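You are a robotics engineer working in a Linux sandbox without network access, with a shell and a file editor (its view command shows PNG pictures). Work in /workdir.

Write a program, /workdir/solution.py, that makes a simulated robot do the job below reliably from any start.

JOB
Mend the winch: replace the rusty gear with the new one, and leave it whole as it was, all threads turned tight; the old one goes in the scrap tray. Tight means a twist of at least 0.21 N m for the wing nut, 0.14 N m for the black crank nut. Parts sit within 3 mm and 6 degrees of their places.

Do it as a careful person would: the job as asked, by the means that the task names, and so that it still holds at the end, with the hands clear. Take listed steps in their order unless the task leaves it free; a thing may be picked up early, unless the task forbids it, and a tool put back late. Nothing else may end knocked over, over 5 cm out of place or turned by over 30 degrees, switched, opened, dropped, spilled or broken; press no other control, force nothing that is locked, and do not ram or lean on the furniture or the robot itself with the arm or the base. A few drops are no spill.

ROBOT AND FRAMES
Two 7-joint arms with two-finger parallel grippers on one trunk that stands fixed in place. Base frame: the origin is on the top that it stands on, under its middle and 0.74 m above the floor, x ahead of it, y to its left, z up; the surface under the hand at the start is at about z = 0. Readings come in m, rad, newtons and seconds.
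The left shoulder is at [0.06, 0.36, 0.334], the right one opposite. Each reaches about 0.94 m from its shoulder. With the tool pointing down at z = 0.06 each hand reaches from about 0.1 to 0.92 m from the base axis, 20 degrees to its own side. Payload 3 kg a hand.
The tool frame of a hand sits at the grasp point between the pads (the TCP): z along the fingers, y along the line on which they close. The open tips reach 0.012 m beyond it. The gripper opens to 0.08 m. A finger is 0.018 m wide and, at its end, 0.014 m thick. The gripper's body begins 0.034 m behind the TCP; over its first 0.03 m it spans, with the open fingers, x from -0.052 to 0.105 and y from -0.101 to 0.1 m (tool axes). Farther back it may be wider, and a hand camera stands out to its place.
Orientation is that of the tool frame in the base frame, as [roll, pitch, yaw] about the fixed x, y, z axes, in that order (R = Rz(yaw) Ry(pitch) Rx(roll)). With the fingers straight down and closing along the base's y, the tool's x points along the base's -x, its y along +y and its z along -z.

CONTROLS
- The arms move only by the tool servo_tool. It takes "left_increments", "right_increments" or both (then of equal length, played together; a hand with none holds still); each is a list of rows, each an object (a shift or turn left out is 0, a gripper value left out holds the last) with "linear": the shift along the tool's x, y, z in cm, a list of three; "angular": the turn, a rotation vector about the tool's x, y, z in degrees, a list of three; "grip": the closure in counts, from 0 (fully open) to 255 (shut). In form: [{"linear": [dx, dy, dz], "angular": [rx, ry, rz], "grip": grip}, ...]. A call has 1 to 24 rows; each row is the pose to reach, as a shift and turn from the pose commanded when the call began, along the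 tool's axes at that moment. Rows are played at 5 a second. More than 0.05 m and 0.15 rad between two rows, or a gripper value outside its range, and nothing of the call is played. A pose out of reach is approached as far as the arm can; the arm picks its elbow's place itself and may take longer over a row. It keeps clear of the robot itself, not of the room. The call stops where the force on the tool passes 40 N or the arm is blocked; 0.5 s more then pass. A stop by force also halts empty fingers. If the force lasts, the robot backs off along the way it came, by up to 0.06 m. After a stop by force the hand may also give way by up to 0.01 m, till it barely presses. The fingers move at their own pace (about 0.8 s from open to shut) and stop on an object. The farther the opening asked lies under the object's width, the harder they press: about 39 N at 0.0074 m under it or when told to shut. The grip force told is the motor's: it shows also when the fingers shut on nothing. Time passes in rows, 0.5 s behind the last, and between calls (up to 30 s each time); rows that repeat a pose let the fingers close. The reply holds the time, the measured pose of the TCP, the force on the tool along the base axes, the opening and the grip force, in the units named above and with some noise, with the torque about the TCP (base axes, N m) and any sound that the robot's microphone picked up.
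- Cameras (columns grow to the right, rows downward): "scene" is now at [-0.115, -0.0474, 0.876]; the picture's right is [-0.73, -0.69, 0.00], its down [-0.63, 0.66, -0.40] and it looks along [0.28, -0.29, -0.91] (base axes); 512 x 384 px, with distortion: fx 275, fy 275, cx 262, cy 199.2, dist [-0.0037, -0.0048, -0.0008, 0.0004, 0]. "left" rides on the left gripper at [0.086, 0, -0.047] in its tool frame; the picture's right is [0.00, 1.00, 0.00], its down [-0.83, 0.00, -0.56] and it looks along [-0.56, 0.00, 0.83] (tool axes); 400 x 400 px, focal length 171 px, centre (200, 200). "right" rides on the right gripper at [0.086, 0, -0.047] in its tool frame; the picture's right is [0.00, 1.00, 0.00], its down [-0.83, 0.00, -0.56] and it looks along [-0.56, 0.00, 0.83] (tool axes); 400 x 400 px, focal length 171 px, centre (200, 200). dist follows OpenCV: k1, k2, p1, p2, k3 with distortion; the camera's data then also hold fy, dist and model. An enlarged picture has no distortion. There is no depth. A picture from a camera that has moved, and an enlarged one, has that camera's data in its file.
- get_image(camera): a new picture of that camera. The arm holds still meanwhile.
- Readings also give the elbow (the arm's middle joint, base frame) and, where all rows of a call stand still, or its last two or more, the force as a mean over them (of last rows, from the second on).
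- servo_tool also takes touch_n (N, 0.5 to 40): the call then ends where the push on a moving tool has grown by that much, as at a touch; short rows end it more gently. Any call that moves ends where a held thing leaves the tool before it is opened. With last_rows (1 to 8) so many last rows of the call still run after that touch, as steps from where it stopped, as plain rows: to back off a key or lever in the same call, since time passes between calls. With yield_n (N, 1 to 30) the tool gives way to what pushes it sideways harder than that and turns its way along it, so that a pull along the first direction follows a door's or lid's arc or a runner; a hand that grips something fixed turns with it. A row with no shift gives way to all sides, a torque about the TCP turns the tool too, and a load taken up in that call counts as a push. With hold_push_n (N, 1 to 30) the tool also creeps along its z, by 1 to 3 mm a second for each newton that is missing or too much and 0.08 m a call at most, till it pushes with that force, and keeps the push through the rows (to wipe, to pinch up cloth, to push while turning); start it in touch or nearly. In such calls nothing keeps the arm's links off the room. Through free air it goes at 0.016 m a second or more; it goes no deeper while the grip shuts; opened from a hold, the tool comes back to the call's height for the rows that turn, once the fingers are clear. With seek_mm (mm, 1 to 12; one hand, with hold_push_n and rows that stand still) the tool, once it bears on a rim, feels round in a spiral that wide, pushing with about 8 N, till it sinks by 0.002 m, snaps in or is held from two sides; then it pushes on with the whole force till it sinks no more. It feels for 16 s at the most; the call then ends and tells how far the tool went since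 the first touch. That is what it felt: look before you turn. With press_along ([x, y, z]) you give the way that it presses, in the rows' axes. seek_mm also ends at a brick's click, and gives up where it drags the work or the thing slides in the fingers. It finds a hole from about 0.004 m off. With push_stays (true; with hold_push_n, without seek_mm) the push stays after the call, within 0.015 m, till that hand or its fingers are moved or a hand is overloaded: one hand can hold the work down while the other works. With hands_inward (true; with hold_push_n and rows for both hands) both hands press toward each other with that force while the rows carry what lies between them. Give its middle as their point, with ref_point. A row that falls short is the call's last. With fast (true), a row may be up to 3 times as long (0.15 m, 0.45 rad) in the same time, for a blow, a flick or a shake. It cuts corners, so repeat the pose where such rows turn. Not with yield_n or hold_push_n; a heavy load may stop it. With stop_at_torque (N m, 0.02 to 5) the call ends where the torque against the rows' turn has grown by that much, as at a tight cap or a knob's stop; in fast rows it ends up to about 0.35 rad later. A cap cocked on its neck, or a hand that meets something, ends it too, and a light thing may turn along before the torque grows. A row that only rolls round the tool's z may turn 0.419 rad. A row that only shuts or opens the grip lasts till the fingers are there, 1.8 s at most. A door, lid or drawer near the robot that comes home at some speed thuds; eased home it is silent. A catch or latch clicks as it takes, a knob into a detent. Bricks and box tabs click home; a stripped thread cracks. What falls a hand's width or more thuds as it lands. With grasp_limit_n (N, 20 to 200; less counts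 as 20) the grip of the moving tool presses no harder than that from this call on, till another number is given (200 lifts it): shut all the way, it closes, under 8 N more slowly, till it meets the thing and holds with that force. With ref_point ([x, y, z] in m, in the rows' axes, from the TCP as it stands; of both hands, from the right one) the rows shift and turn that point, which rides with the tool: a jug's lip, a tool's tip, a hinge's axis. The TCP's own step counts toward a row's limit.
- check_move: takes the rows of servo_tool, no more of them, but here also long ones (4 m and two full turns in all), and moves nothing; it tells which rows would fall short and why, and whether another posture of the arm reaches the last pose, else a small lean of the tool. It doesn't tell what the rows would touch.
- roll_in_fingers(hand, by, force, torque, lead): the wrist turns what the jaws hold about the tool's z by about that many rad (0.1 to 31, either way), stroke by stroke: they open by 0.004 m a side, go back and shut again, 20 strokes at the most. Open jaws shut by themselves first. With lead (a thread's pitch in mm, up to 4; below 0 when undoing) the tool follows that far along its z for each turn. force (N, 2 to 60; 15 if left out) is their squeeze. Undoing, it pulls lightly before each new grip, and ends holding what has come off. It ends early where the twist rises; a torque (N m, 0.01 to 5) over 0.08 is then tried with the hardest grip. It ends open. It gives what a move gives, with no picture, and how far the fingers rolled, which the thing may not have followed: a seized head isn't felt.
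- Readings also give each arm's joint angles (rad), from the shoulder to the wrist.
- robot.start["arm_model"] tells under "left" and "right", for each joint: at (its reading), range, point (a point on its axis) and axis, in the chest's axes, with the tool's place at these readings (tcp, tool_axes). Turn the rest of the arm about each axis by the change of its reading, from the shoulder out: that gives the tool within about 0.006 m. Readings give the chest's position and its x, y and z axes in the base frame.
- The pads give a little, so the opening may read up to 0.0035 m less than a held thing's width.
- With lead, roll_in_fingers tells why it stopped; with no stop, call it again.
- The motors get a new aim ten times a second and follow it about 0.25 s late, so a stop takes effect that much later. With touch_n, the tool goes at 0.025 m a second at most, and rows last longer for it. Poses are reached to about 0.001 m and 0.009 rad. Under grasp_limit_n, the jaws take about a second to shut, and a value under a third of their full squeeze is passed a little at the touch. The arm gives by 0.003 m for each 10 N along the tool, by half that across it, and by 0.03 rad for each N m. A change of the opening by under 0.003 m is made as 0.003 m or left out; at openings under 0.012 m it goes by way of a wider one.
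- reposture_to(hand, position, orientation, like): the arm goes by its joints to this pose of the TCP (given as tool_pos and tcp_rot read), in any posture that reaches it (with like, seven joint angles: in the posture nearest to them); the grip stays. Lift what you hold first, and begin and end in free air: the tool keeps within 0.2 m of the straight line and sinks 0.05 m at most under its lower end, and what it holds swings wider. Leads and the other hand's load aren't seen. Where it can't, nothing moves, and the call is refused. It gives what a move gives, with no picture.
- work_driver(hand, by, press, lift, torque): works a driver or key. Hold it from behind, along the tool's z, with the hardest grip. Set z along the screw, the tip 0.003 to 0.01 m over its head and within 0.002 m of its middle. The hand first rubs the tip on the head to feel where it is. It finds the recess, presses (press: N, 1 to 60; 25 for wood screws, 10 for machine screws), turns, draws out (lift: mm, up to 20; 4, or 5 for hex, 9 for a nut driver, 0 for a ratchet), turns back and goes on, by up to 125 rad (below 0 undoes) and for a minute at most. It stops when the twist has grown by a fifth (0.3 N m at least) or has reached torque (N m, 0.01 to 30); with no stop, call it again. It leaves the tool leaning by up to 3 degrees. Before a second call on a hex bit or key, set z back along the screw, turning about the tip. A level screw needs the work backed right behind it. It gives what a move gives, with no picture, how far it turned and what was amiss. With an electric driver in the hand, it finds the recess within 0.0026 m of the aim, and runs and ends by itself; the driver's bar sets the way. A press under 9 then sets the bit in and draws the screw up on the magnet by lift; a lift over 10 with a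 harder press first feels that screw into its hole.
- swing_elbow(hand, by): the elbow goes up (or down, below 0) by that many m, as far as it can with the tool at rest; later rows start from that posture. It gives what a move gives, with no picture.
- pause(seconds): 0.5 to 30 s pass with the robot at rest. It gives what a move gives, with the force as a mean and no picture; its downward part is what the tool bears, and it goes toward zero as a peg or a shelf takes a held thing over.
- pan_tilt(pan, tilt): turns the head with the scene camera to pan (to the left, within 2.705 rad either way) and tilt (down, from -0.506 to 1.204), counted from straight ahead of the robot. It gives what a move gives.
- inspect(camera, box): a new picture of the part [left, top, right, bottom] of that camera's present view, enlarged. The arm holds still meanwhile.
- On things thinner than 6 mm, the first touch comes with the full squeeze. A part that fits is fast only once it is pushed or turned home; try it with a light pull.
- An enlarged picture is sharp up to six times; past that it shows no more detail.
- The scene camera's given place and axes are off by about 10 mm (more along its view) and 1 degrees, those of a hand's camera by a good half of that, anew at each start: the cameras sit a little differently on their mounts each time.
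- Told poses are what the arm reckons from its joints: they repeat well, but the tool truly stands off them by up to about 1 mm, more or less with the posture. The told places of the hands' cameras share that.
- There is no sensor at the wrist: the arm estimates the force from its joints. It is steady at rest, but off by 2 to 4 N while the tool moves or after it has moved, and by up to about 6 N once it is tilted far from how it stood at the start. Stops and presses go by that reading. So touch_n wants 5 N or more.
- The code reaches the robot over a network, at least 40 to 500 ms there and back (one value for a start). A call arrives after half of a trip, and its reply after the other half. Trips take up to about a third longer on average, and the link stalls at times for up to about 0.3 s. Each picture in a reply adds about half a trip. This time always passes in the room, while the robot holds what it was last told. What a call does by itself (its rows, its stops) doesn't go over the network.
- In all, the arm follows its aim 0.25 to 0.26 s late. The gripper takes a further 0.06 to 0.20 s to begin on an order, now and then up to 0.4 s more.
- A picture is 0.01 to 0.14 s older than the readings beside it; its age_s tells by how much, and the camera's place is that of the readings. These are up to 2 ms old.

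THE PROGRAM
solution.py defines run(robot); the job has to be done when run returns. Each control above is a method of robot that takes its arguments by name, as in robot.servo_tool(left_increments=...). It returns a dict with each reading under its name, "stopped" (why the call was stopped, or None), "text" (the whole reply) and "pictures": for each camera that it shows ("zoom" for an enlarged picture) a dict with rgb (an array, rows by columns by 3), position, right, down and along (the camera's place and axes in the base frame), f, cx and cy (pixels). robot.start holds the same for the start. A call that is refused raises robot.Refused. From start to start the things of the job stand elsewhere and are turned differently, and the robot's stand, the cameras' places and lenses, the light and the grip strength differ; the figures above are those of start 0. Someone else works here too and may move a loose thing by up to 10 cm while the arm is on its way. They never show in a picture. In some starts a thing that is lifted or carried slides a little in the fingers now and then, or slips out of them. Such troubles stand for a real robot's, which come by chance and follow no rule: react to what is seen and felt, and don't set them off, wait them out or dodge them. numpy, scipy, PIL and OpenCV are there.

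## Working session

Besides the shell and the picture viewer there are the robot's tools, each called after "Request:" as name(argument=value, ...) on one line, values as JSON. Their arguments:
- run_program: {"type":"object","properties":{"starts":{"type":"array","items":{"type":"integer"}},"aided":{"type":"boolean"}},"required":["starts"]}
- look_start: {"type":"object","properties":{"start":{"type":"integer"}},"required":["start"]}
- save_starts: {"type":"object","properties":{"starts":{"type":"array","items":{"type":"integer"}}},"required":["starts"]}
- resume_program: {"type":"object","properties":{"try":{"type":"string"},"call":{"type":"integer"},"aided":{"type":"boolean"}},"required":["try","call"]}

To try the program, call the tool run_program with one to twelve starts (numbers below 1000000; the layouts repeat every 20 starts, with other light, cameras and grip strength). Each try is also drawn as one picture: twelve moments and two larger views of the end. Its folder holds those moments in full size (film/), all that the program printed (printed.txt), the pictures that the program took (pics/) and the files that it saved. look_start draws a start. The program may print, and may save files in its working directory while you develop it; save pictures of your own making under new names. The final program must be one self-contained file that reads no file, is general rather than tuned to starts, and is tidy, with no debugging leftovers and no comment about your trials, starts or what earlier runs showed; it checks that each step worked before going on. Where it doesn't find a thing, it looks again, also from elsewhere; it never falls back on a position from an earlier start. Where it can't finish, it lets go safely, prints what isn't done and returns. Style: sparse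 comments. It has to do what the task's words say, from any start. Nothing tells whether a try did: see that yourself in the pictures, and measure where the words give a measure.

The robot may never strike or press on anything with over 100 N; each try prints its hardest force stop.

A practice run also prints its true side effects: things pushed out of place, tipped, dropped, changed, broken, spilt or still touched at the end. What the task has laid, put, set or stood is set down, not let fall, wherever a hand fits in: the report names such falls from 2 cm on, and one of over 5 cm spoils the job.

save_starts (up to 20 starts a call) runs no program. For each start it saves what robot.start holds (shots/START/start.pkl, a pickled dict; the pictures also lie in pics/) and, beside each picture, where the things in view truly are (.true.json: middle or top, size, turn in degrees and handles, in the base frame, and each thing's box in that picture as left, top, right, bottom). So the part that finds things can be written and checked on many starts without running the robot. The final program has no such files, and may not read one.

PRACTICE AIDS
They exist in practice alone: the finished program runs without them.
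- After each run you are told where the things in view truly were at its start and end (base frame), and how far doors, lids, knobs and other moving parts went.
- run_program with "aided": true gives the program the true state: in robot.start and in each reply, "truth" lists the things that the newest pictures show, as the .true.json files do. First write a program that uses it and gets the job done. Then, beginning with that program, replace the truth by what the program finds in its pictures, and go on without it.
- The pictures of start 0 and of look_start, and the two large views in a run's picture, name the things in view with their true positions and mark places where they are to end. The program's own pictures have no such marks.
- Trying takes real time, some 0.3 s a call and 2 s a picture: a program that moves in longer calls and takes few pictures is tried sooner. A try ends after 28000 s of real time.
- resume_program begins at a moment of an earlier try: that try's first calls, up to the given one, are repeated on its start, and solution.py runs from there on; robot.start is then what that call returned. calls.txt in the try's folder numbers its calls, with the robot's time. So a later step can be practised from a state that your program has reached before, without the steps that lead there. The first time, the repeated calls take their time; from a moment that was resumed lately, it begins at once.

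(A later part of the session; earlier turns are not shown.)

```bash
cd /workdir; d=$(ls -d runs/* | tail -1); ls $d; wc $d/log.txt; head -150 $d/log.txt | cut -c1-200
```

```text
calls.txt
film
film.png
job01.bin
job02.bin
job03.bin
job04.bin
job05.bin
job06.bin
log.txt
pics
printed.txt
solution.py
  164  2563 14111 runs/020_start12/log.txt
== step 1 survey after call 0
  #1 servo_tool right=2 t1 [405.4 -321.3 329.9] yaw -0.0 lean 0.1 f[-0.  0. -0.] tq -0.17 w 80.0 q3 0.05 q7 0.08
  #2 servo_tool right=5 t3 [396.2 -411.3 329.7] yaw 36.5 lean 0.2 f[-0.  3. -0.] tq -0.14 w 80.0 q3 -0.22 q7 -0.66
  #3 servo_tool left_=12 t6 [395.5 410.9 330.1] yaw -36.5 lean 0.3 f[1. 0. 0.] tq 0.07 w 80.0 q3 -0.30 q7 -0.61
  #4 servo_tool right=13 t9 [396.1 -410.7 329.7] yaw -57.4 lean 0.1 f[-1.  1. -0.] tq -0.14 w 80.0 q3 0.11 q7 0.79
  #5 get_image camer=right
        T winch frame [0.239, 0.015, 0.055] y-75.0 t0 z0.0
        T new gear [0.397, -0.225, 0.044] y94.0 t0 z0.0
        T winch cover plate [0.239, 0.015, 0.06] y-75.0 t0 z0.054
        T winch crank [0.281, -0.004, 0.106] y-75.0 t2 z0.08
        T black crank nut [0.247, -0.013, 0.108] y-75.0 t0 z0.1
        T scrap tray [0.342, -0.468, 0.018] y-58.0 t0 z0.0
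  #6 servo_tool right=20 t14 [310.7 -101.4 329.6] yaw 90.2 lean 0.1 f[ 0. -1.  1.] tq -0.08 w 80.0 q3 0.11 q7 -0.83
  #7 get_image camer=right
        T wing nut [0.22, 0.088, 0.067] y-75.0 t0 z0.058 & [0.259, -0.059, 0.067] y-75.0 t0 z0.058
        T rusty gear [0.247, -0.013, 0.056] y-75.0 t0 z0.012
  #8 servo_tool right=19 t18 [303.8 -611.6 329.7] yaw 74.6 lean 0.2 f[-1.  1.  2.] tq -0.20 w 80.0 q3 -0.70 q7 -1.65
  #9 get_image camer=right
  #10 servo_tool right=11 t21 [303.8 -611.7 329.4] yaw -1.1 lean 0.1 f[-1.  2.  1.] tq -0.26 w 80.0 q3 -0.47 q7 -0.50
  #11 swing_elbow hand=right by=0.2 t23 [304.5 -611.3 330.0] yaw -0.8 lean 0.0 f[-1.  1.  2.] tq -0.18 w 80.0 q3 -0.08 q7 -0.74
  #12 servo_tool left_=13 t26 [395.6 411.0 330.1] yaw 57.5 lean 0.4 f[ 0. -1. -2.] tq -0.02 w 80.0 q3 0.02 q7 0.85
  #13 get_image camer=left
  #14 servo_tool left_=20 t30 [310.9 101.6 330.6] yaw -90.0 lean 0.1 f[ 1.  0. -1.] tq -0.02 w 80.0 q3 0.03 q7 -0.79
  #15 get_image camer=left
  #16 servo_tool left_=11 t34 [395.6 411.3 330.4] yaw -74.4 lean 0.4 f[ 1. -2. -1.] tq -0.19 w 80.0 q3 -0.45 q7 -1.17
  #17 get_image camer=left
        T wing nut [0.22, 0.088, 0.067] y-75.0 t0 z0.058
  #18 servo_tool left_=6 t35 [396.2 410.8 330.4] yaw -36.3 lean 0.1 f[ 0. -1. -1.] tq -0.12 w 80.0 q3 -0.33 q7 -0.59
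     match n3034 [240.6 12.7 -2.7] yaw -74.8 lean 0.0 q 0.57 (3.8s)
     match n3034 [239.7 7.0 0.4] yaw -73.9 lean 0.0 q 0.47 (3.7s)
     match n3034 [503.6 -234.8 -0.4] yaw -84.2 lean 0.0 q 0.27 (3.7s)
     match n228 [396.6 -229.4 -0.1] yaw 31.7 lean 0.0 q 0.59 (0.2s)
     match n438 [346.1 -466.6 -0.9] yaw 123.4 lean 0.0 q 0.50 (0.4s)
== step 2 make_room after call 18
== step 3 calibrate after call 18
  #19 servo_tool right=24 t53 [246.4 -45.1 156.3] yaw 57.5 lean 0.1 f[-2. -2.  0.] tq -0.04 w 40.0 q3 0.78 q7 -0.21
  #20 servo_tool right=2 t54 [240.5 13.4 156.6] yaw 57.5 lean 0.1 f[-2.  0.  2.] tq -0.10 w 40.0 q3 0.89 q7 0.02
  #21 inspect camer=right box=[59, 47, 357, 345]
        T wing nut [0.22, 0.088, 0.067] y-75.0 t0 z0.058 & [0.259, -0.059, 0.067] y-75.0 t0 z0.058
  #22 servo_tool right=14 t57 [240.9 13.2 156.4] yaw 160.8 lean 0.1 f[-1.  1.  0.] tq -0.18 w 40.0 q3 0.71 q7 -1.76
  #23 inspect camer=right box=[53, 36, 362, 345]
     match n3034 [241.0 11.6 -1.2] yaw -75.2 lean 0.3 q 0.76 (0.3s)
   > trace_fitted  crank
     match n440 [247.2 -14.4 81.5] yaw -75.3 lean 0.7 q 0.76 (0.1s)
   > trace_fitted  wing nut
     match n298 [219.7 87.0 56.4] yaw -74.9 lean 0.0 q 0.83 (0.1s)
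   > trace_fitted  wing nut
     match n298 [259.4 -59.7 56.7] yaw -75.2 lean 0.3 q 0.82 (0.1s)
== step 4 take_off black nut after call 23
   > grasp right black nut 
  #24 servo_tool right=20 t62 [247.0 -14.9 141.6] yaw 14.9 lean 0.1 f[-2.  3.  2.] tq -0.18 w 40.0 q3 0.92 q7 0.68
  #25 swing_elbow hand=right by=0.2 t63 [246.9 -14.7 141.6] yaw 15.1 lean 0.1 f[-2.  4.  1.] tq -0.19 w 40.0 q3 0.91 q7 0.67
  #26 inspect camer=right box=[111, 90, 369, 348]
     match n3034 [239.7 14.0 -1.4] yaw -74.9 lean 0.2 q 0.79 (0.4s)
   > trace_fitted  black nut
     match n132 [246.8 -13.7 98.8] yaw -75.1 lean 0.2 q 0.75 (0.0s)
  #27 servo_tool right=1 t65 [247.0 -13.6 141.3] yaw 15.1 lean 0.7 f[-2.  3.  1.] tq -0.22 w 40.0 q3 0.92 q7 0.69
  #28 servo_tool right=6 touch=8 t66 [246.5 -13.2 112.2] yaw 15.2 lean 0.7 f[-1.  1.  2.] tq -0.12 w 40.0 q3 0.92 q7 0.91
  #29 servo_tool right=1 t67 [246.5 -13.3 112.2] yaw 15.2 lean 0.6 f[-1. -0.  2.] tq -0.12 w 29.5 q3 0.92 q7 0.91
  #30 servo_tool right=1 t68 [246.6 -13.3 112.2] yaw 15.2 lean 0.3 f[-1.  2.  1.] tq -0.09 w 29.5 q3 0.92 q7 0.89
  #31 servo_tool right=24 t74 [246.2 -14.1 112.9] yaw -171.5 lean 0.1 f[ -2.   8. -11.] tq -0.29 w 29.5 q3 1.24 q7 -2.08
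  #32 servo_tool right=14 t78 [246.6 -14.0 112.9] yaw 16.4 lean 0.3 f[-2.  1.  2.] tq -0.08 w 28.8 q3 0.90 q7 0.85
  #33 servo_tool right=10 t80 [246.0 -14.4 113.6] yaw -163.3 lean 0.1 f[  1.   6. -12.] tq -0.17 w 28.8 q3 1.23 q7 -2.25
  #34 servo_tool right=14 t84 [247.0 -14.0 113.4] yaw 16.4 lean 0.1 f[ 0. -2.  2.] tq -0.01 w 28.8 q3 0.90 q7 0.84
  #35 servo_tool right=10 t87 [246.0 -14.4 114.1] yaw -163.2 lean 0.1 f[ -1.   5. -12.] tq -0.24 w 28.8 q3 1.25 q7 -2.26
  #36 servo_tool right=14 t91 [247.3 -14.2 113.9] yaw 16.4 lean 0.3 f[0. 1. 2.] tq -0.08 w 29.1 q3 0.92 q7 0.85
  #37 servo_tool right=10 t94 [245.4 -14.5 114.6] yaw -163.2 lean 0.1 f[  1.   5. -12.] tq 0.00 w 29.1 q3 1.24 q7 -2.28
  #38 servo_tool right=14 t98 [246.8 -14.1 114.7] yaw 16.6 lean 0.4 f[-0.  0.  2.] tq 0.00 w 29.1 q3 0.93 q7 0.84
  #39 servo_tool right=10 t100 [246.1 -14.5 115.3] yaw -163.1 lean 0.1 f[ -1.   4. -10.] tq -0.19 w 29.1 q3 1.20 q7 -2.30
  #40 servo_tool right=14 t104 [247.2 -14.4 115.3] yaw 16.5 lean 0.2 f[ 1. -2.  1.] tq -0.15 w 29.1 q3 0.94 q7 0.83
  #41 servo_tool right=10 t107 [246.2 -14.6 115.9] yaw -163.2 lean 0.1 f[-4.  2. -8.] tq -0.02 w 29.1 q3 1.02 q7 -2.33
  #42 servo_tool right=14 t111 [247.8 -14.2 116.2] yaw 16.5 lean 0.2 f[-2. -1.  0.] tq -0.10 w 29.1 q3 0.86 q7 0.81
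  #43 servo_tool right=10 t113 [245.6 -14.9 116.9] yaw -163.1 lean 0.2 f[-2.  1. -8.] tq -0.16 w 29.1 q3 0.90 q7 -2.34
  #44 servo_tool right=14 t117 [247.2 -14.6 116.5] yaw 16.6 lean 0.3 f[ 0. -1.  1.] tq 0.01 w 29.1 q3 0.79 q7 0.81
  #45 servo_tool right=10 t120 [246.2 -14.8 117.2] yaw -163.3 lean 0.1 f[-3.  2. -6.] tq -0.18 w 29.1 q3 0.82 q7 -2.35
  #46 servo_tool right=14 t124 [247.3 -14.3 117.2] yaw 16.4 lean 0.4 f[ 0. -1.  1.] tq -0.10 w 29.1 q3 0.74 q7 0.80
  #47 servo_tool right=10 t126 [245.9 -15.0 117.9] yaw -163.0 lean 0.1 f[-4.  2. -3.] tq -0.02 w 29.1 q3 0.76 q7 -2.36
  #48 servo_tool right=14 t130 [247.8 -14.4 117.9] yaw 16.5 lean 0.2 f[ 0. -0.  1.] tq 0.01 w 29.1 q3 0.70 q7 0.79
  #49 servo_tool right=10 t133 [245.7 -14.9 118.4] yaw -163.3 lean 0.1 f[-4. -0. -5.] tq -0.14 w 29.1 q3 0.71 q7 -2.36
  #50 servo_tool right=14 t137 [247.7 -14.5 118.5] yaw 16.4 lean 0.4 f[ 0. -1.  2.] tq -0.07 w 29.1 q3 0.66 q7 0.80
  #51 servo_tool right=10 t139 [246.2 -15.2 118.9] yaw -163.2 lean 0.1 f[-5.  0. -3.] tq -0.11 w 29.1 q3 0.67 q7 -2.37
  #52 servo_tool right=14 t144 [247.5 -14.8 118.6] yaw 16.4 lean 0.3 f[-0. -1.  2.] tq -0.01 w 29.5 q3 0.64 q7 0.80
  #53 servo_tool right=10 t146 [246.3 -15.2 119.4] yaw -163.4 lean 0.1 f[-3. -5. -3.] tq -0.12 w 29.5 q3 0.64 q7 -2.37
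  #54 servo_tool right=14 t150 [247.1 -15.0 118.7] yaw 16.4 lean 0.3 f[-0. -4.  1.] tq -0.20 w 29.5 q3 0.62 q7 0.79
  #55 servo_tool right=10 t153 [247.0 -13.2 122.5] yaw -163.4 lean 0.2 f[-1. -1. -0.] tq -0.22 w 29.5 q3 0.61 q7 -2.37
  #56 servo_tool right=2 touch=7 t154 [246.8 -13.6 128.1] yaw -163.5 lean 0.2 f[-2. -0.  0.] tq -0.36 w 29.5 q3 0.62 q7 -2.39
   > lift right black nut
  #57 servo_tool right=3 touch=12 t155 [247.3 -13.3 139.8] yaw -163.5 lean 0.2 f[-0.  1. -1.] tq -0.31 w 29.5 q3 0.61 q7 -2.43
   > choose black nut   
     plan ('right', '[0.0 0.0 13.5] yaw 0.0 lean 0.0', '[370.0 -60.0 0.0] yaw 150.0 lean 0.0')
   > set_down right 
  #58 servo_tool right=8 t158 [369.5 -60.1 97.9] yaw 150.0 lean 0.1 f[-1.  1.  0.] tq -0.15 w 29.5 q3 0.51 q7 -1.68
  #59 inspect camer=right box=[157, 215, 256, 314]
        T winch frame [0.239, 0.013, 0.055] y-75.0 t0 z0.0
        T winch cover plate [0.239, 0.013, 0.06] y-75.0 t0 z0.054
        T winch crank [0.231, 0.017, 0.105] y26.0 t4 z0.078
        T wing nut [0.22, 0.086, 0.067] y-75.0 t0 z0.058 & [0.259, -0.061, 0.067] y-75.0 t0 z0.058
        T black crank nut [0.37, -0.06, 0.094] y57.0 t0 z0.086
        T rusty gear [0.247, -0.015, 0.056] y26.0 t1 z0.012
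   > trace_held right 
     match n132 [371.0 -61.1 86.0] yaw 150.0 lean 0.5 q 0.43 (0.1s)
     match n132 [372.2 -61.9 86.6] yaw 150.0 lean 0.5 q 0.49 (0.1s)
     hold [3.1 -0.3 11.3] yaw -0.0 lean 0.4 rv [ 0.29 -0.32 -0.  ]
  #60 servo_tool right=1 t159 [367.7 -58.1 98.9] yaw 150.0 lean 0.5 f[-1. -1. -0.] tq -0.24 w 29.5 q3 0.52 q7 -1.69
  #61 servo_tool right=3 t160 [367.1 -58.1 20.1] yaw 150.0 lean 0.6 f[0. 0. 3.] tq -0.22 w 29.5 q3 0.27 q7 -1.46
  #62 servo_tool right=3 touch=6 t161 [366.8 -58.2 12.7] yaw 150.0 lean 0.6 f[0. 1. 2.] tq -0.17 w 29.5 q3 0.25 q7 -1.44 STOP stopped in row 3 (right hand): the force on the tool changed by as much as
        T black crank nut [0.367, -0.059, 0.009] y57.0 t1 z0.001
  #63 servo_tool right=1 t163 [366.9 -58.1 12.6] yaw 150.0 lean 0.6 f[-1.  2.  1.] tq -0.05 w 40.3 q3 0.25 q7 -1.44
  #64 servo_tool right=1 t163 [367.5 -59.0 42.7] yaw 150.0 lean 0.6 f[ 0.  1. -1.] tq -0.03 w 40.3 q3 0.35 q7 -1.51
== step 5 take_off crank after call 64
   > park crank  
   > choose crank    
     plan ('right', '[0.0 0.0 17.5] yaw 180.0 lean 0.0', '[390.0 40.0 0.0] yaw 30.0 lean 0.0')
   > grasp right crank 
  #65 servo_tool right=3 t165 [366.9 -59.1 105.5] yaw 150.0 lean 0.6 f[-1.  2. -1.] tq -0.05 w 40.3 q3 0.57 q7 -1.71
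  #66 servo_tool right=8 t167 [247.0 -13.8 129.5] yaw 104.6 lean 0.3 f[-1.  1.  1.] tq 0.06 w 45.3 q3 0.81 q7 -0.80
  #67 swing_elbow hand=right by=0.2 t168 [246.7 -13.7 129.4] yaw 104.8 lean 0.2 f[-1.  0.  2.] tq 0.09 w 45.3 q3 0.81 q7 -0.80
        T black crank nut [0.367, -0.059, 0.008] y56.0 t0 z0.0
  #68 inspect camer=right box=[10, 64, 277, 331]
     match n2902 [239.5 12.0 -1.5] yaw -75.0 lean 0.3 q 0.68 (0.3s)
   > trace_fitted  crank
     match n440 [246.4 -15.9 82.4] yaw -85.0 lean 0.8 q 0.38 (0.1s)
  #69 servo_tool right=2 t169 [246.9 -15.9 129.4] yaw 94.7 lean 0.3 f[0. 2. 1.] tq 0.03 w 45.3 q3 0.81 q7 -0.64
  #70 servo_tool right=6 touch=8 t171 [246.8 -16.0 99.9] yaw 94.8 lean 0.3 f[-0.  2.  2.] tq 0.07 w 45.3 q3 0.76 q7 -0.44
  #71 servo_tool right=1 t172 [246.9 -16.2 99.7] yaw 94.8 lean 0.3 f[-0.  2.  2.] tq 0.07 w 32.2 q3 0.76 q7 -0.44
   > lift right crank
  #72 servo_tool right=8 touch=12 t175 [246.4 -16.1 137.2] yaw 94.8 lean 0.2 f[-2.  2. -1.] tq -0.09 w 32.2 q3 0.81 q7 -0.68
   > set_down right 
  #73 servo_tool right=16 t178 [391.0 39.7 28.8] yaw -150.8 lean 0.1 f[-2.  0. -0.] tq -0.10 w 28.2 q3 0.61 q7 -2.21
  #74 inspect camer=right box=[0, 144, 256, 400]
        T winch crank [0.363, 0.025, 0.045] y119.0 t20 z0.005
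        T wing nut [0.22, 0.086, 0.067] y-75.0 t0 z0.058
        T rusty gear [0.247, -0.016, 0.056] y26.0 t0 z0.012
   > trace_held right 
     match n440 [388.0 38.0 12.7] yaw 29.5 lean 1.7 q 0.17 (0.1s)
     match n440 [389.6 39.0 19.3] yaw 29.8 lean 30.1 q 0.20 (0.2s)
     hold [0.2 0.0 17.3] yaw 179.8 lean 0.3 rv [  0.41   0.1  179.76]
  #75 servo_tool right=1 t180 [391.4 39.8 29.2] yaw -150.4 lean 0.4 f[-0.  0. -0.] tq -0.11 w 28.2 q3 0.62 q7 -2.23
  #76 servo_tool right=1 t180 [390.7 39.8 27.2] yaw -150.4 lean 0.4 f[0. 1. 0.] tq -0.08 w 28.2 q3 0.61 q7 -2.22
  #77 servo_tool right=4 touch=6 t181 [391.6 39.6 23.7] yaw -150.3 lean 0.4 f[-2.  1.  1.] tq -0.19 w 28.2 q3 0.61 q7 -2.22 STOP stopped in row 3 (right hand): the force on the tool changed by as much
        T winch crank [0.363, 0.024, 0.04] y119.0 t20 z0.0
  #78 servo_tool right=1 t182 [391.7 39.6 23.7] yaw -150.4 lean 0.4 f[-1.  2.  1.] tq -0.19 w 45.3 q3 0.61 q7 -2.22
  #79 servo_tool right=1 t183 [390.2 39.6 53.2] yaw -150.3 lean 0.4 f[-1.  1.  0.] tq -0.13 w 45.3 q3 0.68 q7 -2.26
== step 6 take_off wing nut after call 79
   > grasp right wing nut 
  #80 servo_tool right=15 t187 [258.3 -61.6 110.1] yaw 104.5 lean 0.5 f[-0.  1. -0.] tq -0.11 w 14.3 q3 0.77 q7 -0.94
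  #81 swing_elbow hand=right by=0.2 t188 [258.7 -61.4 110.1] yaw 104.7 lean 0.4 f[-0.  1. -0.] tq -0.12 w 14.3 q3 0.77 q7 -0.94
        T winch crank [0.358, 0.028, 0.024] y110.0 t0 z0.0
  #82 inspect camer=right box=[108, 145, 300, 337]
        T wing nut [0.22, 0.086, 0.067] y-75.0 t0 z0.058 & [0.259, -0.061, 0.067] y-75.0 t0 z0.058
```

```bash
cd /workdir; ls; ls dev src runs | head -100; wc -l src/*.py dev/*.py; cat dev/build.sh; cat src/10_geometry.py src/20_shapes.py
```

```text
__pycache__
dev
pics
runs
shots
solution.py
src
start0
dev:
base.py
build.sh
geo.py
lay.py
lib.py
log.py
mont.py
shapes_param.py
surv.py
x_reach.py
x_survey.py

runs:
002_start1
003_start5
004_start5
005_start5
006_start5
007_start5
008_start5
009_start5
010_start5
011_start5
012_start5
013_start5
014_start5
015_start0
015_start1
015_start14
015_start18
015_start2
015_start6
016_start0
017_start14
017_start18
017_start2
017_start8
018_start20
018_start21
018_start23
018_start24
018_start25
018_start26
018_start27
018_start29
019_start30
019_start31
019_start32
019_start33
019_start35
019_start36
019_start37
019_start39
020_start12

src:
10_geometry.py
20_shapes.py
30_vision.py
35_colour.py
40_arm.py
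50_things.py
60_eyes.py
70_hands.py
80_job.py
  167 src/10_geometry.py
   74 src/20_shapes.py
  207 src/30_vision.py
   82 src/35_colour.py
  202 src/40_arm.py
   95 src/50_things.py
  115 src/60_eyes.py
  139 src/70_hands.py
  248 src/80_job.py
  162 dev/base.py
   76 dev/geo.py
   17 dev/lay.py
   15 dev/lib.py
  151 dev/log.py
   13 dev/mont.py
   83 dev/shapes_param.py
   17 dev/surv.py
   34 dev/x_reach.py
   36 dev/x_survey.py
 1933 total
#!/bin/bash
# build.sh [extra files...]: src layers plus extras -> solution.py
cd /workdir; cat src/*.py "$@" > solution.py; python3 -m py_compile solution.py && wc -l solution.py
import math

import cv2
import numpy as np
from scipy.spatial.transform import Rotation

PI = math.pi
X, Y, Z = np.eye(3)


def wrap(a, period=2 * PI):
    return (a + period / 2) % period - period / 2


def norm(v):
    return float(np.linalg.norm(v))


def unit(v):
    return v / (np.linalg.norm(v, axis=-1, keepdims=True) + 1e-12)


def turn(vector):
    return Rotation.from_rotvec(vector).as_matrix()


def turn_vector(R):
    return Rotation.from_matrix(R).as_rotvec()


def pose(p=(0, 0, 0), R=None):
    T = np.eye(4)
    T[:3, 3] = p
    if R is not None:
        T[:3, :3] = R
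    return T


def level(p, yaw=0.0):
    return pose(p, turn(yaw * Z))


def inverse(T):
    return pose(-T[:3, :3].T @ T[:3, 3], T[:3, :3].T)


def apply(T, points):
    return np.asarray(points, float) @ T[:3, :3].T + T[:3, 3]


def moved(T, shift):
    return pose(T[:3, 3] + shift, T[:3, :3])


def heading(T):
    return math.atan2(T[1, 0] - T[0, 1], T[0, 0] + T[1, 1])


def lean(T):
    return math.acos(np.clip(T[2, 2], -1, 1))


def circle(count):
    a = (np.arange(count) + 0.5) * 2 * PI / count
    return np.c_[np.cos(a), np.sin(a), np.zeros(count)]


class Shape:
    """Edge samples, round walls and convex solids of a rigid thing, in metres."""

    def __init__(self, spacing=0.002):
        self.spacing = spacing
        self.edges = np.zeros((0, 4, 3))  # point, tangent, normals of the two faces
        self.blunt = np.zeros(0, bool)  # such edges show only in the outline
        self.walls, self.solids = [], []

    def edge(self, points, tangent, first, second):
        block = np.stack(np.broadcast_arrays(points, tangent, first, second), 1)
        self.edges = np.concatenate([self.edges, block])
        self.blunt = np.r_[self.blunt, np.zeros(len(block), bool)]
        return self

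    def rounded(self):
        self.blunt[:] = True
        return self

    def line(self, a, b, first, second):
        count = max(1, int(norm(b - a) / self.spacing + 0.3))
        steps = (np.arange(count)[:, None] + 0.5) / count
        return self.edge(a + steps * (b - a), unit(b - a), first, second)

    def ring(self, x, y, radius, z, face=Z, outer=False):
        out = circle(max(12, int(2 * PI * radius / self.spacing)))
        return self.edge([x, y, z] + radius * out, np.cross(Z, out), face, out if outer else face)

    def outline(self, corners, z, face=Z):
        corners = np.c_[corners, np.full(len(corners), z)]
        for a, b in zip(corners, np.roll(corners, -1, 0)):
            self.line(a, b, face, face)
        return self

    def prism(self, corners, low, high, edges='top foot sides'):
        corners = np.c_[corners, np.zeros(len(corners))]
        nexts = np.roll(corners, -1, 0)
        outs = unit(np.cross(nexts - corners, Z))
        for a, b, out, before in zip(corners, nexts, outs, np.roll(outs, 1, 0)):
            if 'top' in edges:
                self.line(a + high * Z, b + high * Z, Z, out)
            if 'foot' in edges:
                self.line(a + low * Z, b + low * Z, -Z, out)
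            if 'sides' in edges:
                self.line(a + low * Z, a + high * Z, before, out)
        planes = np.r_[np.c_[outs, -(outs * corners).sum(1)], [[0, 0, 1, -high], [0, 0, -1, low]]]
        self.solids.append((planes, np.r_[corners + low * Z, corners + high * Z]))
        return self

    def box(self, x0, x1, y0, y1, low, high, edges='top foot sides'):
        return self.prism(np.array([[x0, y0], [x1, y0], [x1, y1], [x0, y1]]), low, high, edges)

    def cylinder(self, x, y, radius, low, high, edges='top foot sides'):
        if 'top' in edges:
            self.ring(x, y, radius, high, Z, True)
        if 'foot' in edges:
            self.ring(x, y, radius, low, -Z, True)
        if 'sides' in edges:
            self.walls.append((np.array([x, y, low]), np.array([x, y, high]), radius))
        return self.prism([x, y] + radius * circle(16)[:, :2], low, high, '')

    def add(self, other, T=np.eye(4)):
        edges = other.edges @ T[:3, :3].T
        edges[:, 0] += T[:3, 3]
        self.edges, self.blunt = np.concatenate([self.edges, edges]), np.r_[self.blunt, other.blunt]
        self.walls += [(apply(T, a), apply(T, b), radius) for a, b, radius in other.walls]
        self.solids += [(planes @ inverse(T), apply(T, hull)) for planes, hull in other.solids]
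        return self

    def corners(self):
        return np.concatenate([hull for _, hull in self.solids])

    def hides(self, points, eye):
        hidden = np.zeros(len(points), bool)
        for planes, _ in self.solids:
            start = points @ planes[:, :3].T + planes[:, 3] + 0.0003
            slope = planes[:, :3] @ eye + planes[:, 3] + 0.0003 - start
            cross = -start / np.where(abs(slope) < 1e-12, 1e-12, slope)
            enter = np.where(slope < 0, cross, 0).max(1).clip(0)
            leave = np.where(slope >= 0, cross, 1).min(1).clip(None, 1)
            hidden |= enter < leave
        return hidden

    def seen_from(self, eye):
        """Points and tangents of the edges and outlines that are visible from eye."""
        sight = unit(eye - self.edges[:, 0])
        facing = np.einsum('ni,nki->nk', sight, self.edges[:, 2:]) > 0.03
        found = [self.edges[facing.any(1) & ~(self.blunt & facing.all(1)), :2]]
        for a, b, radius in self.walls:
            axis = unit(b - a)
            across = eye - a - axis * (axis @ (eye - a))
            if norm(across) > 2 * radius:
                c = radius / norm(across)
                count = max(1, int(norm(b - a) / self.spacing + 0.3))
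                middle = a + (np.arange(count)[:, None] + 0.5) / count * (b - a) + radius * c * unit(across)
                side = radius * math.sqrt(1 - c * c) * np.cross(axis, unit(across))
                found += [np.stack(np.broadcast_arrays(middle + s * side, axis), 1) for s in (-1, 1)]
        found = np.concatenate(found)
        found = found[~self.hides(found[:, 0], eye)]
        return found[:, 0], found[:, 1]


# The winch's axes: x from the drum to the spindle, y toward the crank's handle, z up.
STUD, SPINDLE, DRUM = 0.076, 0.029, -0.025
UPRIGHT = pose(R=np.array([X, Z, -Y]).T)
SIDEWAYS = pose(R=np.array([Y, Z, X]).T)


def hexagon(flat):
    return circle(6)[:, :2] * flat / math.cos(PI / 6)


def frame_shape():
    s = Shape(0.003).box(-0.0952, 0.0952, -0.0501, 0.0501, 0.0068, 0.0092).rounded()
    s.spacing = 0.002
    for x in (-STUD, STUD):
        s.cylinder(x, 0, 0.007, 0.009, 0.054, 'top sides').cylinder(x, 0, 0.0029, 0.054, 0.066, 'sides')
    s.cylinder(DRUM, 0, 0.041, 0.012, 0.024, '').cylinder(DRUM, 0, 0.034, 0.024, 0.0521, 'top')
    s.cylinder(SPINDLE, 0, 0.009, 0.009, 0.012, 'top').cylinder(SPINDLE, 0, 0.0044, 0.012, 0.1, 'sides')
    return s.cylinder(SPINDLE, 0, 0.004, 0.1, 0.109, 'sides')


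def plate_shape():
    s = Shape().box(-0.092, 0.092, -0.023, 0.023, 0, 0.004)
    s.box(-0.0498, 0.0498, 0.0234, 0.0258, 0, 0.0116).box(-0.0498, 0.0498, -0.0258, -0.0234, 0, 0.0116)
    for x, radius in ((-STUD, 0.0033), (STUD, 0.0033), (DRUM, 0.0049), (SPINDLE, 0.0117)):
        s.ring(x, 0, radius, 0.004).ring(x, 0, radius, 0, -Z)
    return s


def gear_shape():
    s = Shape(0.0015).cylinder(0, 0, 0.0135, 0, 0.012, '').cylinder(0, 0, 0.011, 0.012, 0.0715)
    s.prism(hexagon(0.0085), 0.0715, 0.087, 'top sides')
    return s.ring(0, 0, 0.005, 0.087).ring(0, 0, 0.005, 0, -Z)


def knob_shape():
    s = Shape(0.0015).cylinder(0, 0, 0.0148, 0, 0.0148, 'foot sides')
    return s.ring(0, 0, 0.0133, 0.016).ring(0, 0, 0.004, 0, -Z)


def crank_shape():
    s = Shape(0.0015).box(-0.0089, 0.0089, 0.012, 0.085, 0.003, 0.004, 'top foot').rounded()
    s.cylinder(0, 0, 0.0155, 0, 0.016).outline(hexagon(0.0087), 0.016).outline(hexagon(0.0087), 0, -Z)
    return s.cylinder(0, 0.075, 0.0102, 0.01, 0.046, 'sides')


def wing_shape():
    s = Shape(0.001).cylinder(0, 0, 0.0075, 0, 0.01).ring(0, 0, 0.0033, 0.01).ring(0, 0, 0.0033, 0, -Z)
    profile = np.array([[7.5, 3.3], [16, 9.3], [16.5, 17], [14.8, 18.7], [10.3, 18.8], [6.2, 10]]) / 1000
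    blade = Shape(0.001).prism(profile, -0.0016, 0.0016, 'top foot')
    return s.add(blade, UPRIGHT).add(blade, level(0 * Z, PI) @ UPRIGHT)


def tray_shape():
    rim = np.array([[-0.075, -0.06], [0.075, -0.06], [0.075, 0.06], [-0.075, 0.06]])
    return Shape(0.004).prism(rim, 0, 0.035).outline(rim, 0.035)


def finger_shape(width):
    """The clear edges of both fingers in the tool's axes; lengths in mm from the pad's face."""
    lines = (((9, 1, 10.1), (9, 13, 10.1)), ((9, 9.5, -4), (9, 9.5, 9)), ((9, 14.35, -4), (9, 14.35, 9)),
             ((-9, 1, -4.75), (-9, 7, -4.75)), ((-9, 0.25, -4.5), (-9, 0.25, 1)), ((-8, 8, -5.5), (8, 8, -5.5)),
             ((9, 15.9, -5.5), (9, 23.6, -17.5)), ((-9, 8, -5.5), (-9, 15.7, -17.5)))
    blocks = (((0.3, -4.7), (14.3, -4.7), (14.3, 10), (0.3, 10)), ((26.5, -34), (34, -34), (15.8, -5.5), (8.1, -5.5)))
    s = Shape(0.001)
    for side in (-1, 1):
        for ends in lines:
            a, b = (np.array(ends) / 1000 + width / 2 * Y) * [1, side, 1]
            s.line(a, b, X, X)
        for corners in blocks:
            corners = (np.array(corners) / 1000 + [width / 2, 0]) * [side, 1]
            s.add(Shape().prism(corners[::side], -0.009, 0.009, ''), SIDEWAYS)
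    return s.box(-0.052, 0.052, -0.1, 0.1, -0.036, -0.034, '')
```

```bash
cd /workdir; cat src/30_vision.py src/35_colour.py
```

```text
def sample(image, uv):
    """Bilinear values of image at an (n, k, 2) array of pixel places."""
    uv = (uv - 0.5).astype(np.float32)
    return cv2.remap(image, uv[..., 0], uv[..., 1], cv2.INTER_LINEAR, borderMode=cv2.BORDER_REPLICATE)


class Mount:
    """Where a hand's camera sits on its tool: as told, and the measured correction."""

    def __init__(self, told):
        self.told, self.error = told, np.zeros(6)

    def true(self):
        return self.told @ pose(self.error[:3], turn(self.error[3:]))


def camera_pose(picture):
    axes = np.c_[picture['right'], picture['down'], picture['along']]
    return pose(picture['position'], Rotation.from_matrix(axes).as_matrix())


class View:
    """A picture with its camera; for a hand's camera also the tool's pose and its fingers."""

    def __init__(self, picture, mount=None, width=None):
        self.rgb = np.ascontiguousarray(picture['rgb'][:, :, :3])
        self.image = cv2.GaussianBlur(self.rgb.astype(np.float32), (0, 0), 0.8)
        self.size = np.array(self.rgb.shape[1::-1])
        self.f, self.centre = picture['f'], np.array([picture['cx'], picture['cy']])
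        self.mount, self.told, self.fingers, self.maps = mount, camera_pose(picture), None, {}
        if mount:
            self.tool = self.told @ inverse(mount.told)
            if width is not None:
                self.fingers = finger_shape(width)

    def camera(self):
        return self.tool @ self.mount.true() if self.mount else self.told

    def project(self, points):
        c = apply(inverse(self.camera()), points)
        return self.f * c[..., :2] / np.maximum(c[..., 2:], 1e-3) + self.centre

    def on_level(self, uv, z):
        T = self.camera()
        rays = np.concatenate([(uv - self.centre) / self.f, np.ones(uv.shape[:-1] + (1,))], -1) @ T[:3, :3].T
        return T[:3, 3] + rays * ((z - T[2, 3]) / np.minimum(rays[..., 2:], -1e-3))

    def inside(self, uv, margin=3):
        return ((uv > margin) & (uv < self.size - margin)).all(-1)

    def visible(self, shape, T, others=()):
        """Visible edge points of a shape (its own axes), with their pixels and normals."""
        eye = self.camera()[:3, 3]
        points, tangents = shape.seen_from(apply(inverse(T), eye))
        world = apply(T, points)
        uv = self.project(world)
        along = self.project(apply(T, points + 1e-4 * tangents)) - uv
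        keep = self.inside(uv)
        if self.fingers and shape is not self.fingers:
            others = list(others) + [(self.fingers, self.tool)]
        for other, at in others:
            keep &= ~other.hides(apply(inverse(at), world), apply(inverse(at), eye))
        return points[keep], uv[keep], unit(along[keep])[:, ::-1] * [1, -1]

    def edges(self, uv, normals, reach):
        """The clearest edge near each pixel along its normal: offset and contrast."""
        steps = np.arange(-math.ceil(reach) - 1.5, math.ceil(reach) + 1.6, 0.5)
        line = uv[:, None] + steps[:, None] * normals[:, None]
        along = (normals[:, ::-1] * [1, -1])[:, None]
        values = sum(sample(self.image, line + k * along) for k in (-1.5, 0, 1.5)) / 3
        slope = np.linalg.norm(values[:, 4:] - values[:, :-4], axis=2)
        steps, rows = steps[2:-2], np.arange(len(uv))
        contrast = slope / (values[:, 2:-2].mean(2) + 30)
        peak = (slope[:, 1:-1] >= slope[:, :-2]) & (slope[:, 1:-1] > slope[:, 2:])
        merit = peak * np.sqrt(contrast[:, 1:-1].clip(0, 0.5)) * np.exp(-0.7 * (steps[1:-1] / reach) ** 2)
        best = merit.argmax(1) + 1
        a, b, c = (slope[rows, best + k] for k in (-1, 0, 1))
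        offset = steps[best] + (0.25 * (a - c) / np.minimum(a - 2 * b + c, -1e-6)).clip(-0.5, 0.5)
        return offset, contrast[rows, best] * peak[rows, best - 1]

    def ridges(self, radius):
        """Edge strength for eight directions of the normal, spread by radius pixels."""
        radius = max(1, round(radius))
        if radius not in self.maps:
            gx, gy = (cv2.Sobel(self.image, cv2.CV_32F, k, 1 - k) / 4 for k in (1, 0))
            light = self.image.mean(2) + 30
            slopes = [np.linalg.norm(math.cos(k * PI / 8) * gx + math.sin(k * PI / 8) * gy, axis=2) / light for k in range(8)]
            disc = cv2.getStructuringElement(cv2.MORPH_ELLIPSE, (2 * radius - 1,) * 2)
            strengths = [np.sqrt(((slopes[k] - 1.5 * slopes[k - 4] - 0.03) / 0.2).clip(0, 1)) for k in range(8)]
            maps = np.stack([cv2.GaussianBlur(cv2.dilate(s, disc), (0, 0), 0.3 + radius / 2) for s in strengths])
            maps[:, [0, -1]] = maps[:, :, [0, -1]] = 0
            self.maps[radius] = maps
        return self.maps[radius]

    def scale(self, point):
        """Pixels a metre at that point."""
        return self.f / max(0.03, apply(inverse(self.camera()), point)[2])

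    def cover(self, shape, T):
        """Mask of the pixels that the shape fills."""
        mask = np.zeros(self.rgb.shape[:2], np.uint8)
        for _, hull in shape.solids:
            corners = self.project(apply(T, hull)).clip(-5000, 5000)
            cv2.fillConvexPoly(mask, cv2.convexHull(corners.astype(np.int32)), 1)
        return mask > 0


def grid(span, step, axes=(X, Y)):
    ticks = np.arange(-round(span / step), round(span / step) + 1) * step
    return np.stack(np.meshgrid(*[ticks] * len(axes)), -1).reshape(-1, len(axes)) @ np.array(axes)


def search(views, shape, poses, shifts, step, others=()):
    """Each pose at its best shift, as (score, pose), the best first."""
    ranked = []
    for T in poses:
        total, count = np.zeros(len(shifts)), 1e-9
        for view in views:
            points, _, normals = view.visible(shape, T, others)
            if len(points) < 10:
                continue
            few = np.linspace(0, len(points) - 1, min(len(points), 200)).astype(int)
            bins = np.round(np.arctan2(normals[few, 1], normals[few, 0]) * 8 / PI).astype(int) % 8
            back = inverse(view.camera())
            c = (apply(back @ T, points[few]) + (shifts @ back[:3, :3].T)[:, None]).astype(np.float32)
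            u, v = ((view.f * c[..., k] / c[..., 2] + view.centre[k]).clip(0, view.size[k] - 1).astype(int) for k in (0, 1))
            total += view.ridges(0.7 * step * view.scale(T[:3, 3]))[bins, v, u].sum(1)
            count += len(few)
        best = total.argmax()
        ranked.append((total[best] / count, moved(T, shifts[best])))
    return sorted(ranked, key=lambda entry: -entry[0])


def edge_rows(view, shape, T, reach, others):
    """Pixel misfits of the edges, their weights, and their slopes by the pose and by the mount."""
    points, uv, normals = view.visible(shape, T, others)
    if not len(points):
        return np.zeros(0), np.zeros(0), np.zeros((0, 6)), np.zeros((0, 6))
    slack = max(1.0, view.scale(T[:3, 3]) * 0.00025)
    offset, contrast = view.edges(uv, normals, reach * slack)
    camera, arms = view.camera(), points @ T[:3, :3].T
    c = apply(inverse(camera), arms + T[:3, 3])
    pull = view.f / c[:, 2:] * np.c_[normals, -(normals * c[:, :2]).sum(1) / c[:, 2]] / slack
    outer = pull @ camera[:3, :3].T
    trust = ((contrast - 0.03) / 0.1).clip(0, 1)
    return offset / slack, trust, np.c_[outer, np.cross(arms, outer)], -np.c_[pull, np.cross(c, pull)]


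def support(views, shape, T, others=()):
    """The share of the shape's edges that the pictures show where they should be."""
    rows = [edge_rows(view, shape, T, 1.5, others) for view in views]
    hits = np.concatenate([trust * np.exp(-(miss / 1.2) ** 2) for miss, trust, _, _ in rows])
    return hits.sum() / max(len(hits), 30)


def fit(views, shape, T, spread, others=(), prior=None, axes=np.eye(3), mount=None, reaches=(5, 3, 2, 1.5, 1.5)):
    """Refines a pose on the edges; spread is its play about prior (shifts and turns along axes).
    With mount, that is corrected too, with the fingers as a second witness."""
    prior = T if prior is None else prior
    frame = np.kron(np.eye(2), axes)
    stiffness = np.zeros((12, 12))
    stiffness[:6, :6] = frame @ np.diag(np.array(spread, float) ** -2) @ frame.T
    stiffness[6:, 6:] = np.diag(np.repeat([0.01, 0.015], 3) ** -2 if mount else np.full(6, 1e18))
    for reach in reaches:
        rows = [edge_rows(view, shape, T, reach, others) for view in views] if shape else []
        for view in views if mount else ():
            miss, trust, by_pose, by_mount = edge_rows(view, view.fingers, view.tool, reach, ())
            rows.append((miss, trust, 0 * by_pose, by_mount))
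        miss, trust, by_pose, by_mount = (np.concatenate(column) for column in zip(*rows))
        slopes = np.c_[by_pose, by_mount]
        off = np.r_[T[:3, 3] - prior[:3, 3], turn_vector(T[:3, :3] @ prior[:3, :3].T), mount.error if mount else np.zeros(6)]
        step = np.zeros(12)
        for _ in range(6):
            weighted = slopes.T * (trust / (1 + ((miss - slopes @ step) / (0.35 * reach)) ** 2) ** 2 / 2)
            step = np.linalg.solve(weighted @ slopes + stiffness, weighted @ miss - stiffness @ off)
        T = pose(T[:3, 3] + step[:3], turn(step[3:6]) @ T[:3, :3])
        if mount:
            mount.error = mount.error + step[6:]
    return T


def turned(T, angles, axis=Z):
    return [pose(T[:3, 3], turn(a * axis) @ T[:3, :3]) for a in angles]


def match(views, shape, poses, shifts, step, spread, others=(), axes=np.eye(3), tries=3):
    """The best supported pose near any of the poses, and its support."""
    fits = [fit(views, shape, T, spread, others, axes=axes) for _, T in search(views, shape, poses, shifts, step, others)[:tries]]
    return max(((T, support(views, shape, T, others)) for T in fits), key=lambda entry: entry[1])


def sight_fingers(views):
    """Corrects a mount by the fingers alone, starting from the picture that shows them best."""
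    mount, found = views[0].mount, []
    for view in views:
        mount.error = np.zeros(6)
        axes = view.camera()[:3, :3]
        for span, step in ((0.009, 0.0015), (0.002, 0.0005)):
            shifts = grid(span, step, axes.T * [[1.5], [1.5], [3]])
            T = search([view], view.fingers, [view.tool], shifts, 1.5 * step)[0][1]
            mount.error[:3] -= axes.T @ (T[:3, 3] - view.tool[:3, 3])
        fit([view], None, np.eye(4), np.ones(6), mount=mount)
        found.append((sum(support([each], each.fingers, each.tool) for each in views), mount.error))
    mount.error = max(found, key=lambda entry: entry[0])[1]
    fit(views, None, np.eye(4), np.ones(6), mount=mount, reaches=(2, 1.5))


def colours(view):
    """Masks of the colours that matter, judged against the bench's wood."""
    logs = np.log(view.image + 8)
    red, blue, light = logs[..., 0] - logs[..., 1], logs[..., 2] - logs[..., 1], logs.mean(2)
    woody = (abs(red - 0.2) < 0.12) & (abs(blue + 0.37) < 0.16)
    usual = [np.median(c[woody]) for c in (red, blue, light)] if woody.mean() > 0.03 else (0.2, -0.37, 4.6)
    red, blue, light = red - usual[0], blue - usual[1], light - usual[2]
    pale = (abs(red + 0.17) < 0.12) & (blue > 0.17) & (blue < 0.56)
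    return {'wood': (abs(red) < 0.08) & (abs(blue - 0.01) < 0.15),
            'blue': (red < -0.26) & (blue > 0.56),
            'gold': blue < -0.33,
            'red': (red > 0.38) & (blue > -0.15),
            'rust': (red > 0.12) & (blue > -0.05) & (light < -0.2),
            'black': (red < 0.05) & (blue > 0.1) & (blue < 0.6) & (light < -0.45),
            'steel': pale & (light > -0.45)}


def blobs(view, colour, z, least, most):
    """Patches of a colour with an area (m2) in that range: their middles at height z, and areas."""
    mask = cv2.morphologyEx(colours(view)[colour].astype(np.uint8), cv2.MORPH_CLOSE, np.ones((5, 5), np.uint8))
    _, _, stats, middles = cv2.connectedComponentsWithStats(mask)
    found = []
    for pixels, uv in zip(stats[1:, cv2.CC_STAT_AREA], middles[1:]):
        point = view.on_level(uv + 0.5, z)
        area = pixels / view.scale(point) ** 2
        if pixels > 5 and least < area < most and -0.05 < point[0] < 0.62 and abs(point[1]) < 0.8:
            found.append((point, area))
    return found


def colour_share(view, colour, shape, T):
    mask = view.cover(shape, T)
    return colours(view)[colour][mask].sum() / max(mask.sum(), 1)


class Bench:
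    """A map of the bench from above. What isn't seen as bare wood is taken to rise steeply."""
    CELL, ORIGIN = 0.005, np.array([-0.15, -1.0])

    def __init__(self):
        x, y = np.meshgrid(np.arange(-0.15, 0.8, self.CELL), np.arange(-1.0, 1.0, self.CELL), indexing='ij')
        self.cells = np.stack([x, y, 0 * x], -1)
        self.bare = np.zeros(x.shape, bool)

    def learn(self, view):
        uv = view.project(self.cells)
        wood = sample(colours(view)['wood'].astype(np.float32), uv.clip(-10, 2000)) > 0.5
        near = self.distance(view.camera()[:3, 3]) < 0.55
        self.bare |= cv2.morphologyEx((wood & near & view.inside(uv)).astype(np.uint8), cv2.MORPH_OPEN, np.ones((3, 3), np.uint8)) > 0

    def distance(self, point):
        return np.linalg.norm(self.cells[..., :2] - point[:2], axis=2)

    def index(self, points):
        cells = np.round((points[..., :2] - self.ORIGIN) / self.CELL).astype(np.int32)
        return cells.clip(0, np.array(self.bare.shape, np.int32) - 1)

    def footprint(self, points, margin=0.0):
        mask = cv2.fillConvexPoly(np.zeros(self.bare.shape, np.uint8), cv2.convexHull(self.index(points)[:, ::-1].copy()), 1)
        return self.widened(mask, margin) > 0

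    def widened(self, field, margin):
        return cv2.dilate(field, cv2.getStructuringElement(cv2.MORPH_ELLIPSE, (2 * round(margin / self.CELL) + 1,) * 2))

    def heights(self, things, margin):
        strange = cv2.morphologyEx((~self.bare).astype(np.uint8), cv2.MORPH_OPEN, np.ones((4, 4), np.uint8))
        depth = cv2.distanceTransform(strange, cv2.DIST_L2, 5) * self.CELL
        depth = cv2.dilate(depth, np.ones((1, 25), np.uint8))
        field = np.where(strange, np.minimum(2 * depth, 0.27), -0.005).astype(np.float32)
        for shape, T in things:
            for _, hull in shape.solids:
                points = apply(T, hull)
                field[self.footprint(points) & (field < points[:, 2].max())] = points[:, 2].max()
        return self.widened(field, margin)

    def overlap(self, field, poses, points):
        """How deep the points reach into the field at each of the poses."""
        world = points @ poses[:, :3, :3].transpose(0, 2, 1) + poses[:, None, :3, 3]
        cells = self.index(world)
        return (field[cells[..., 0], cells[..., 1]] - world[..., 2]).max(1)
```

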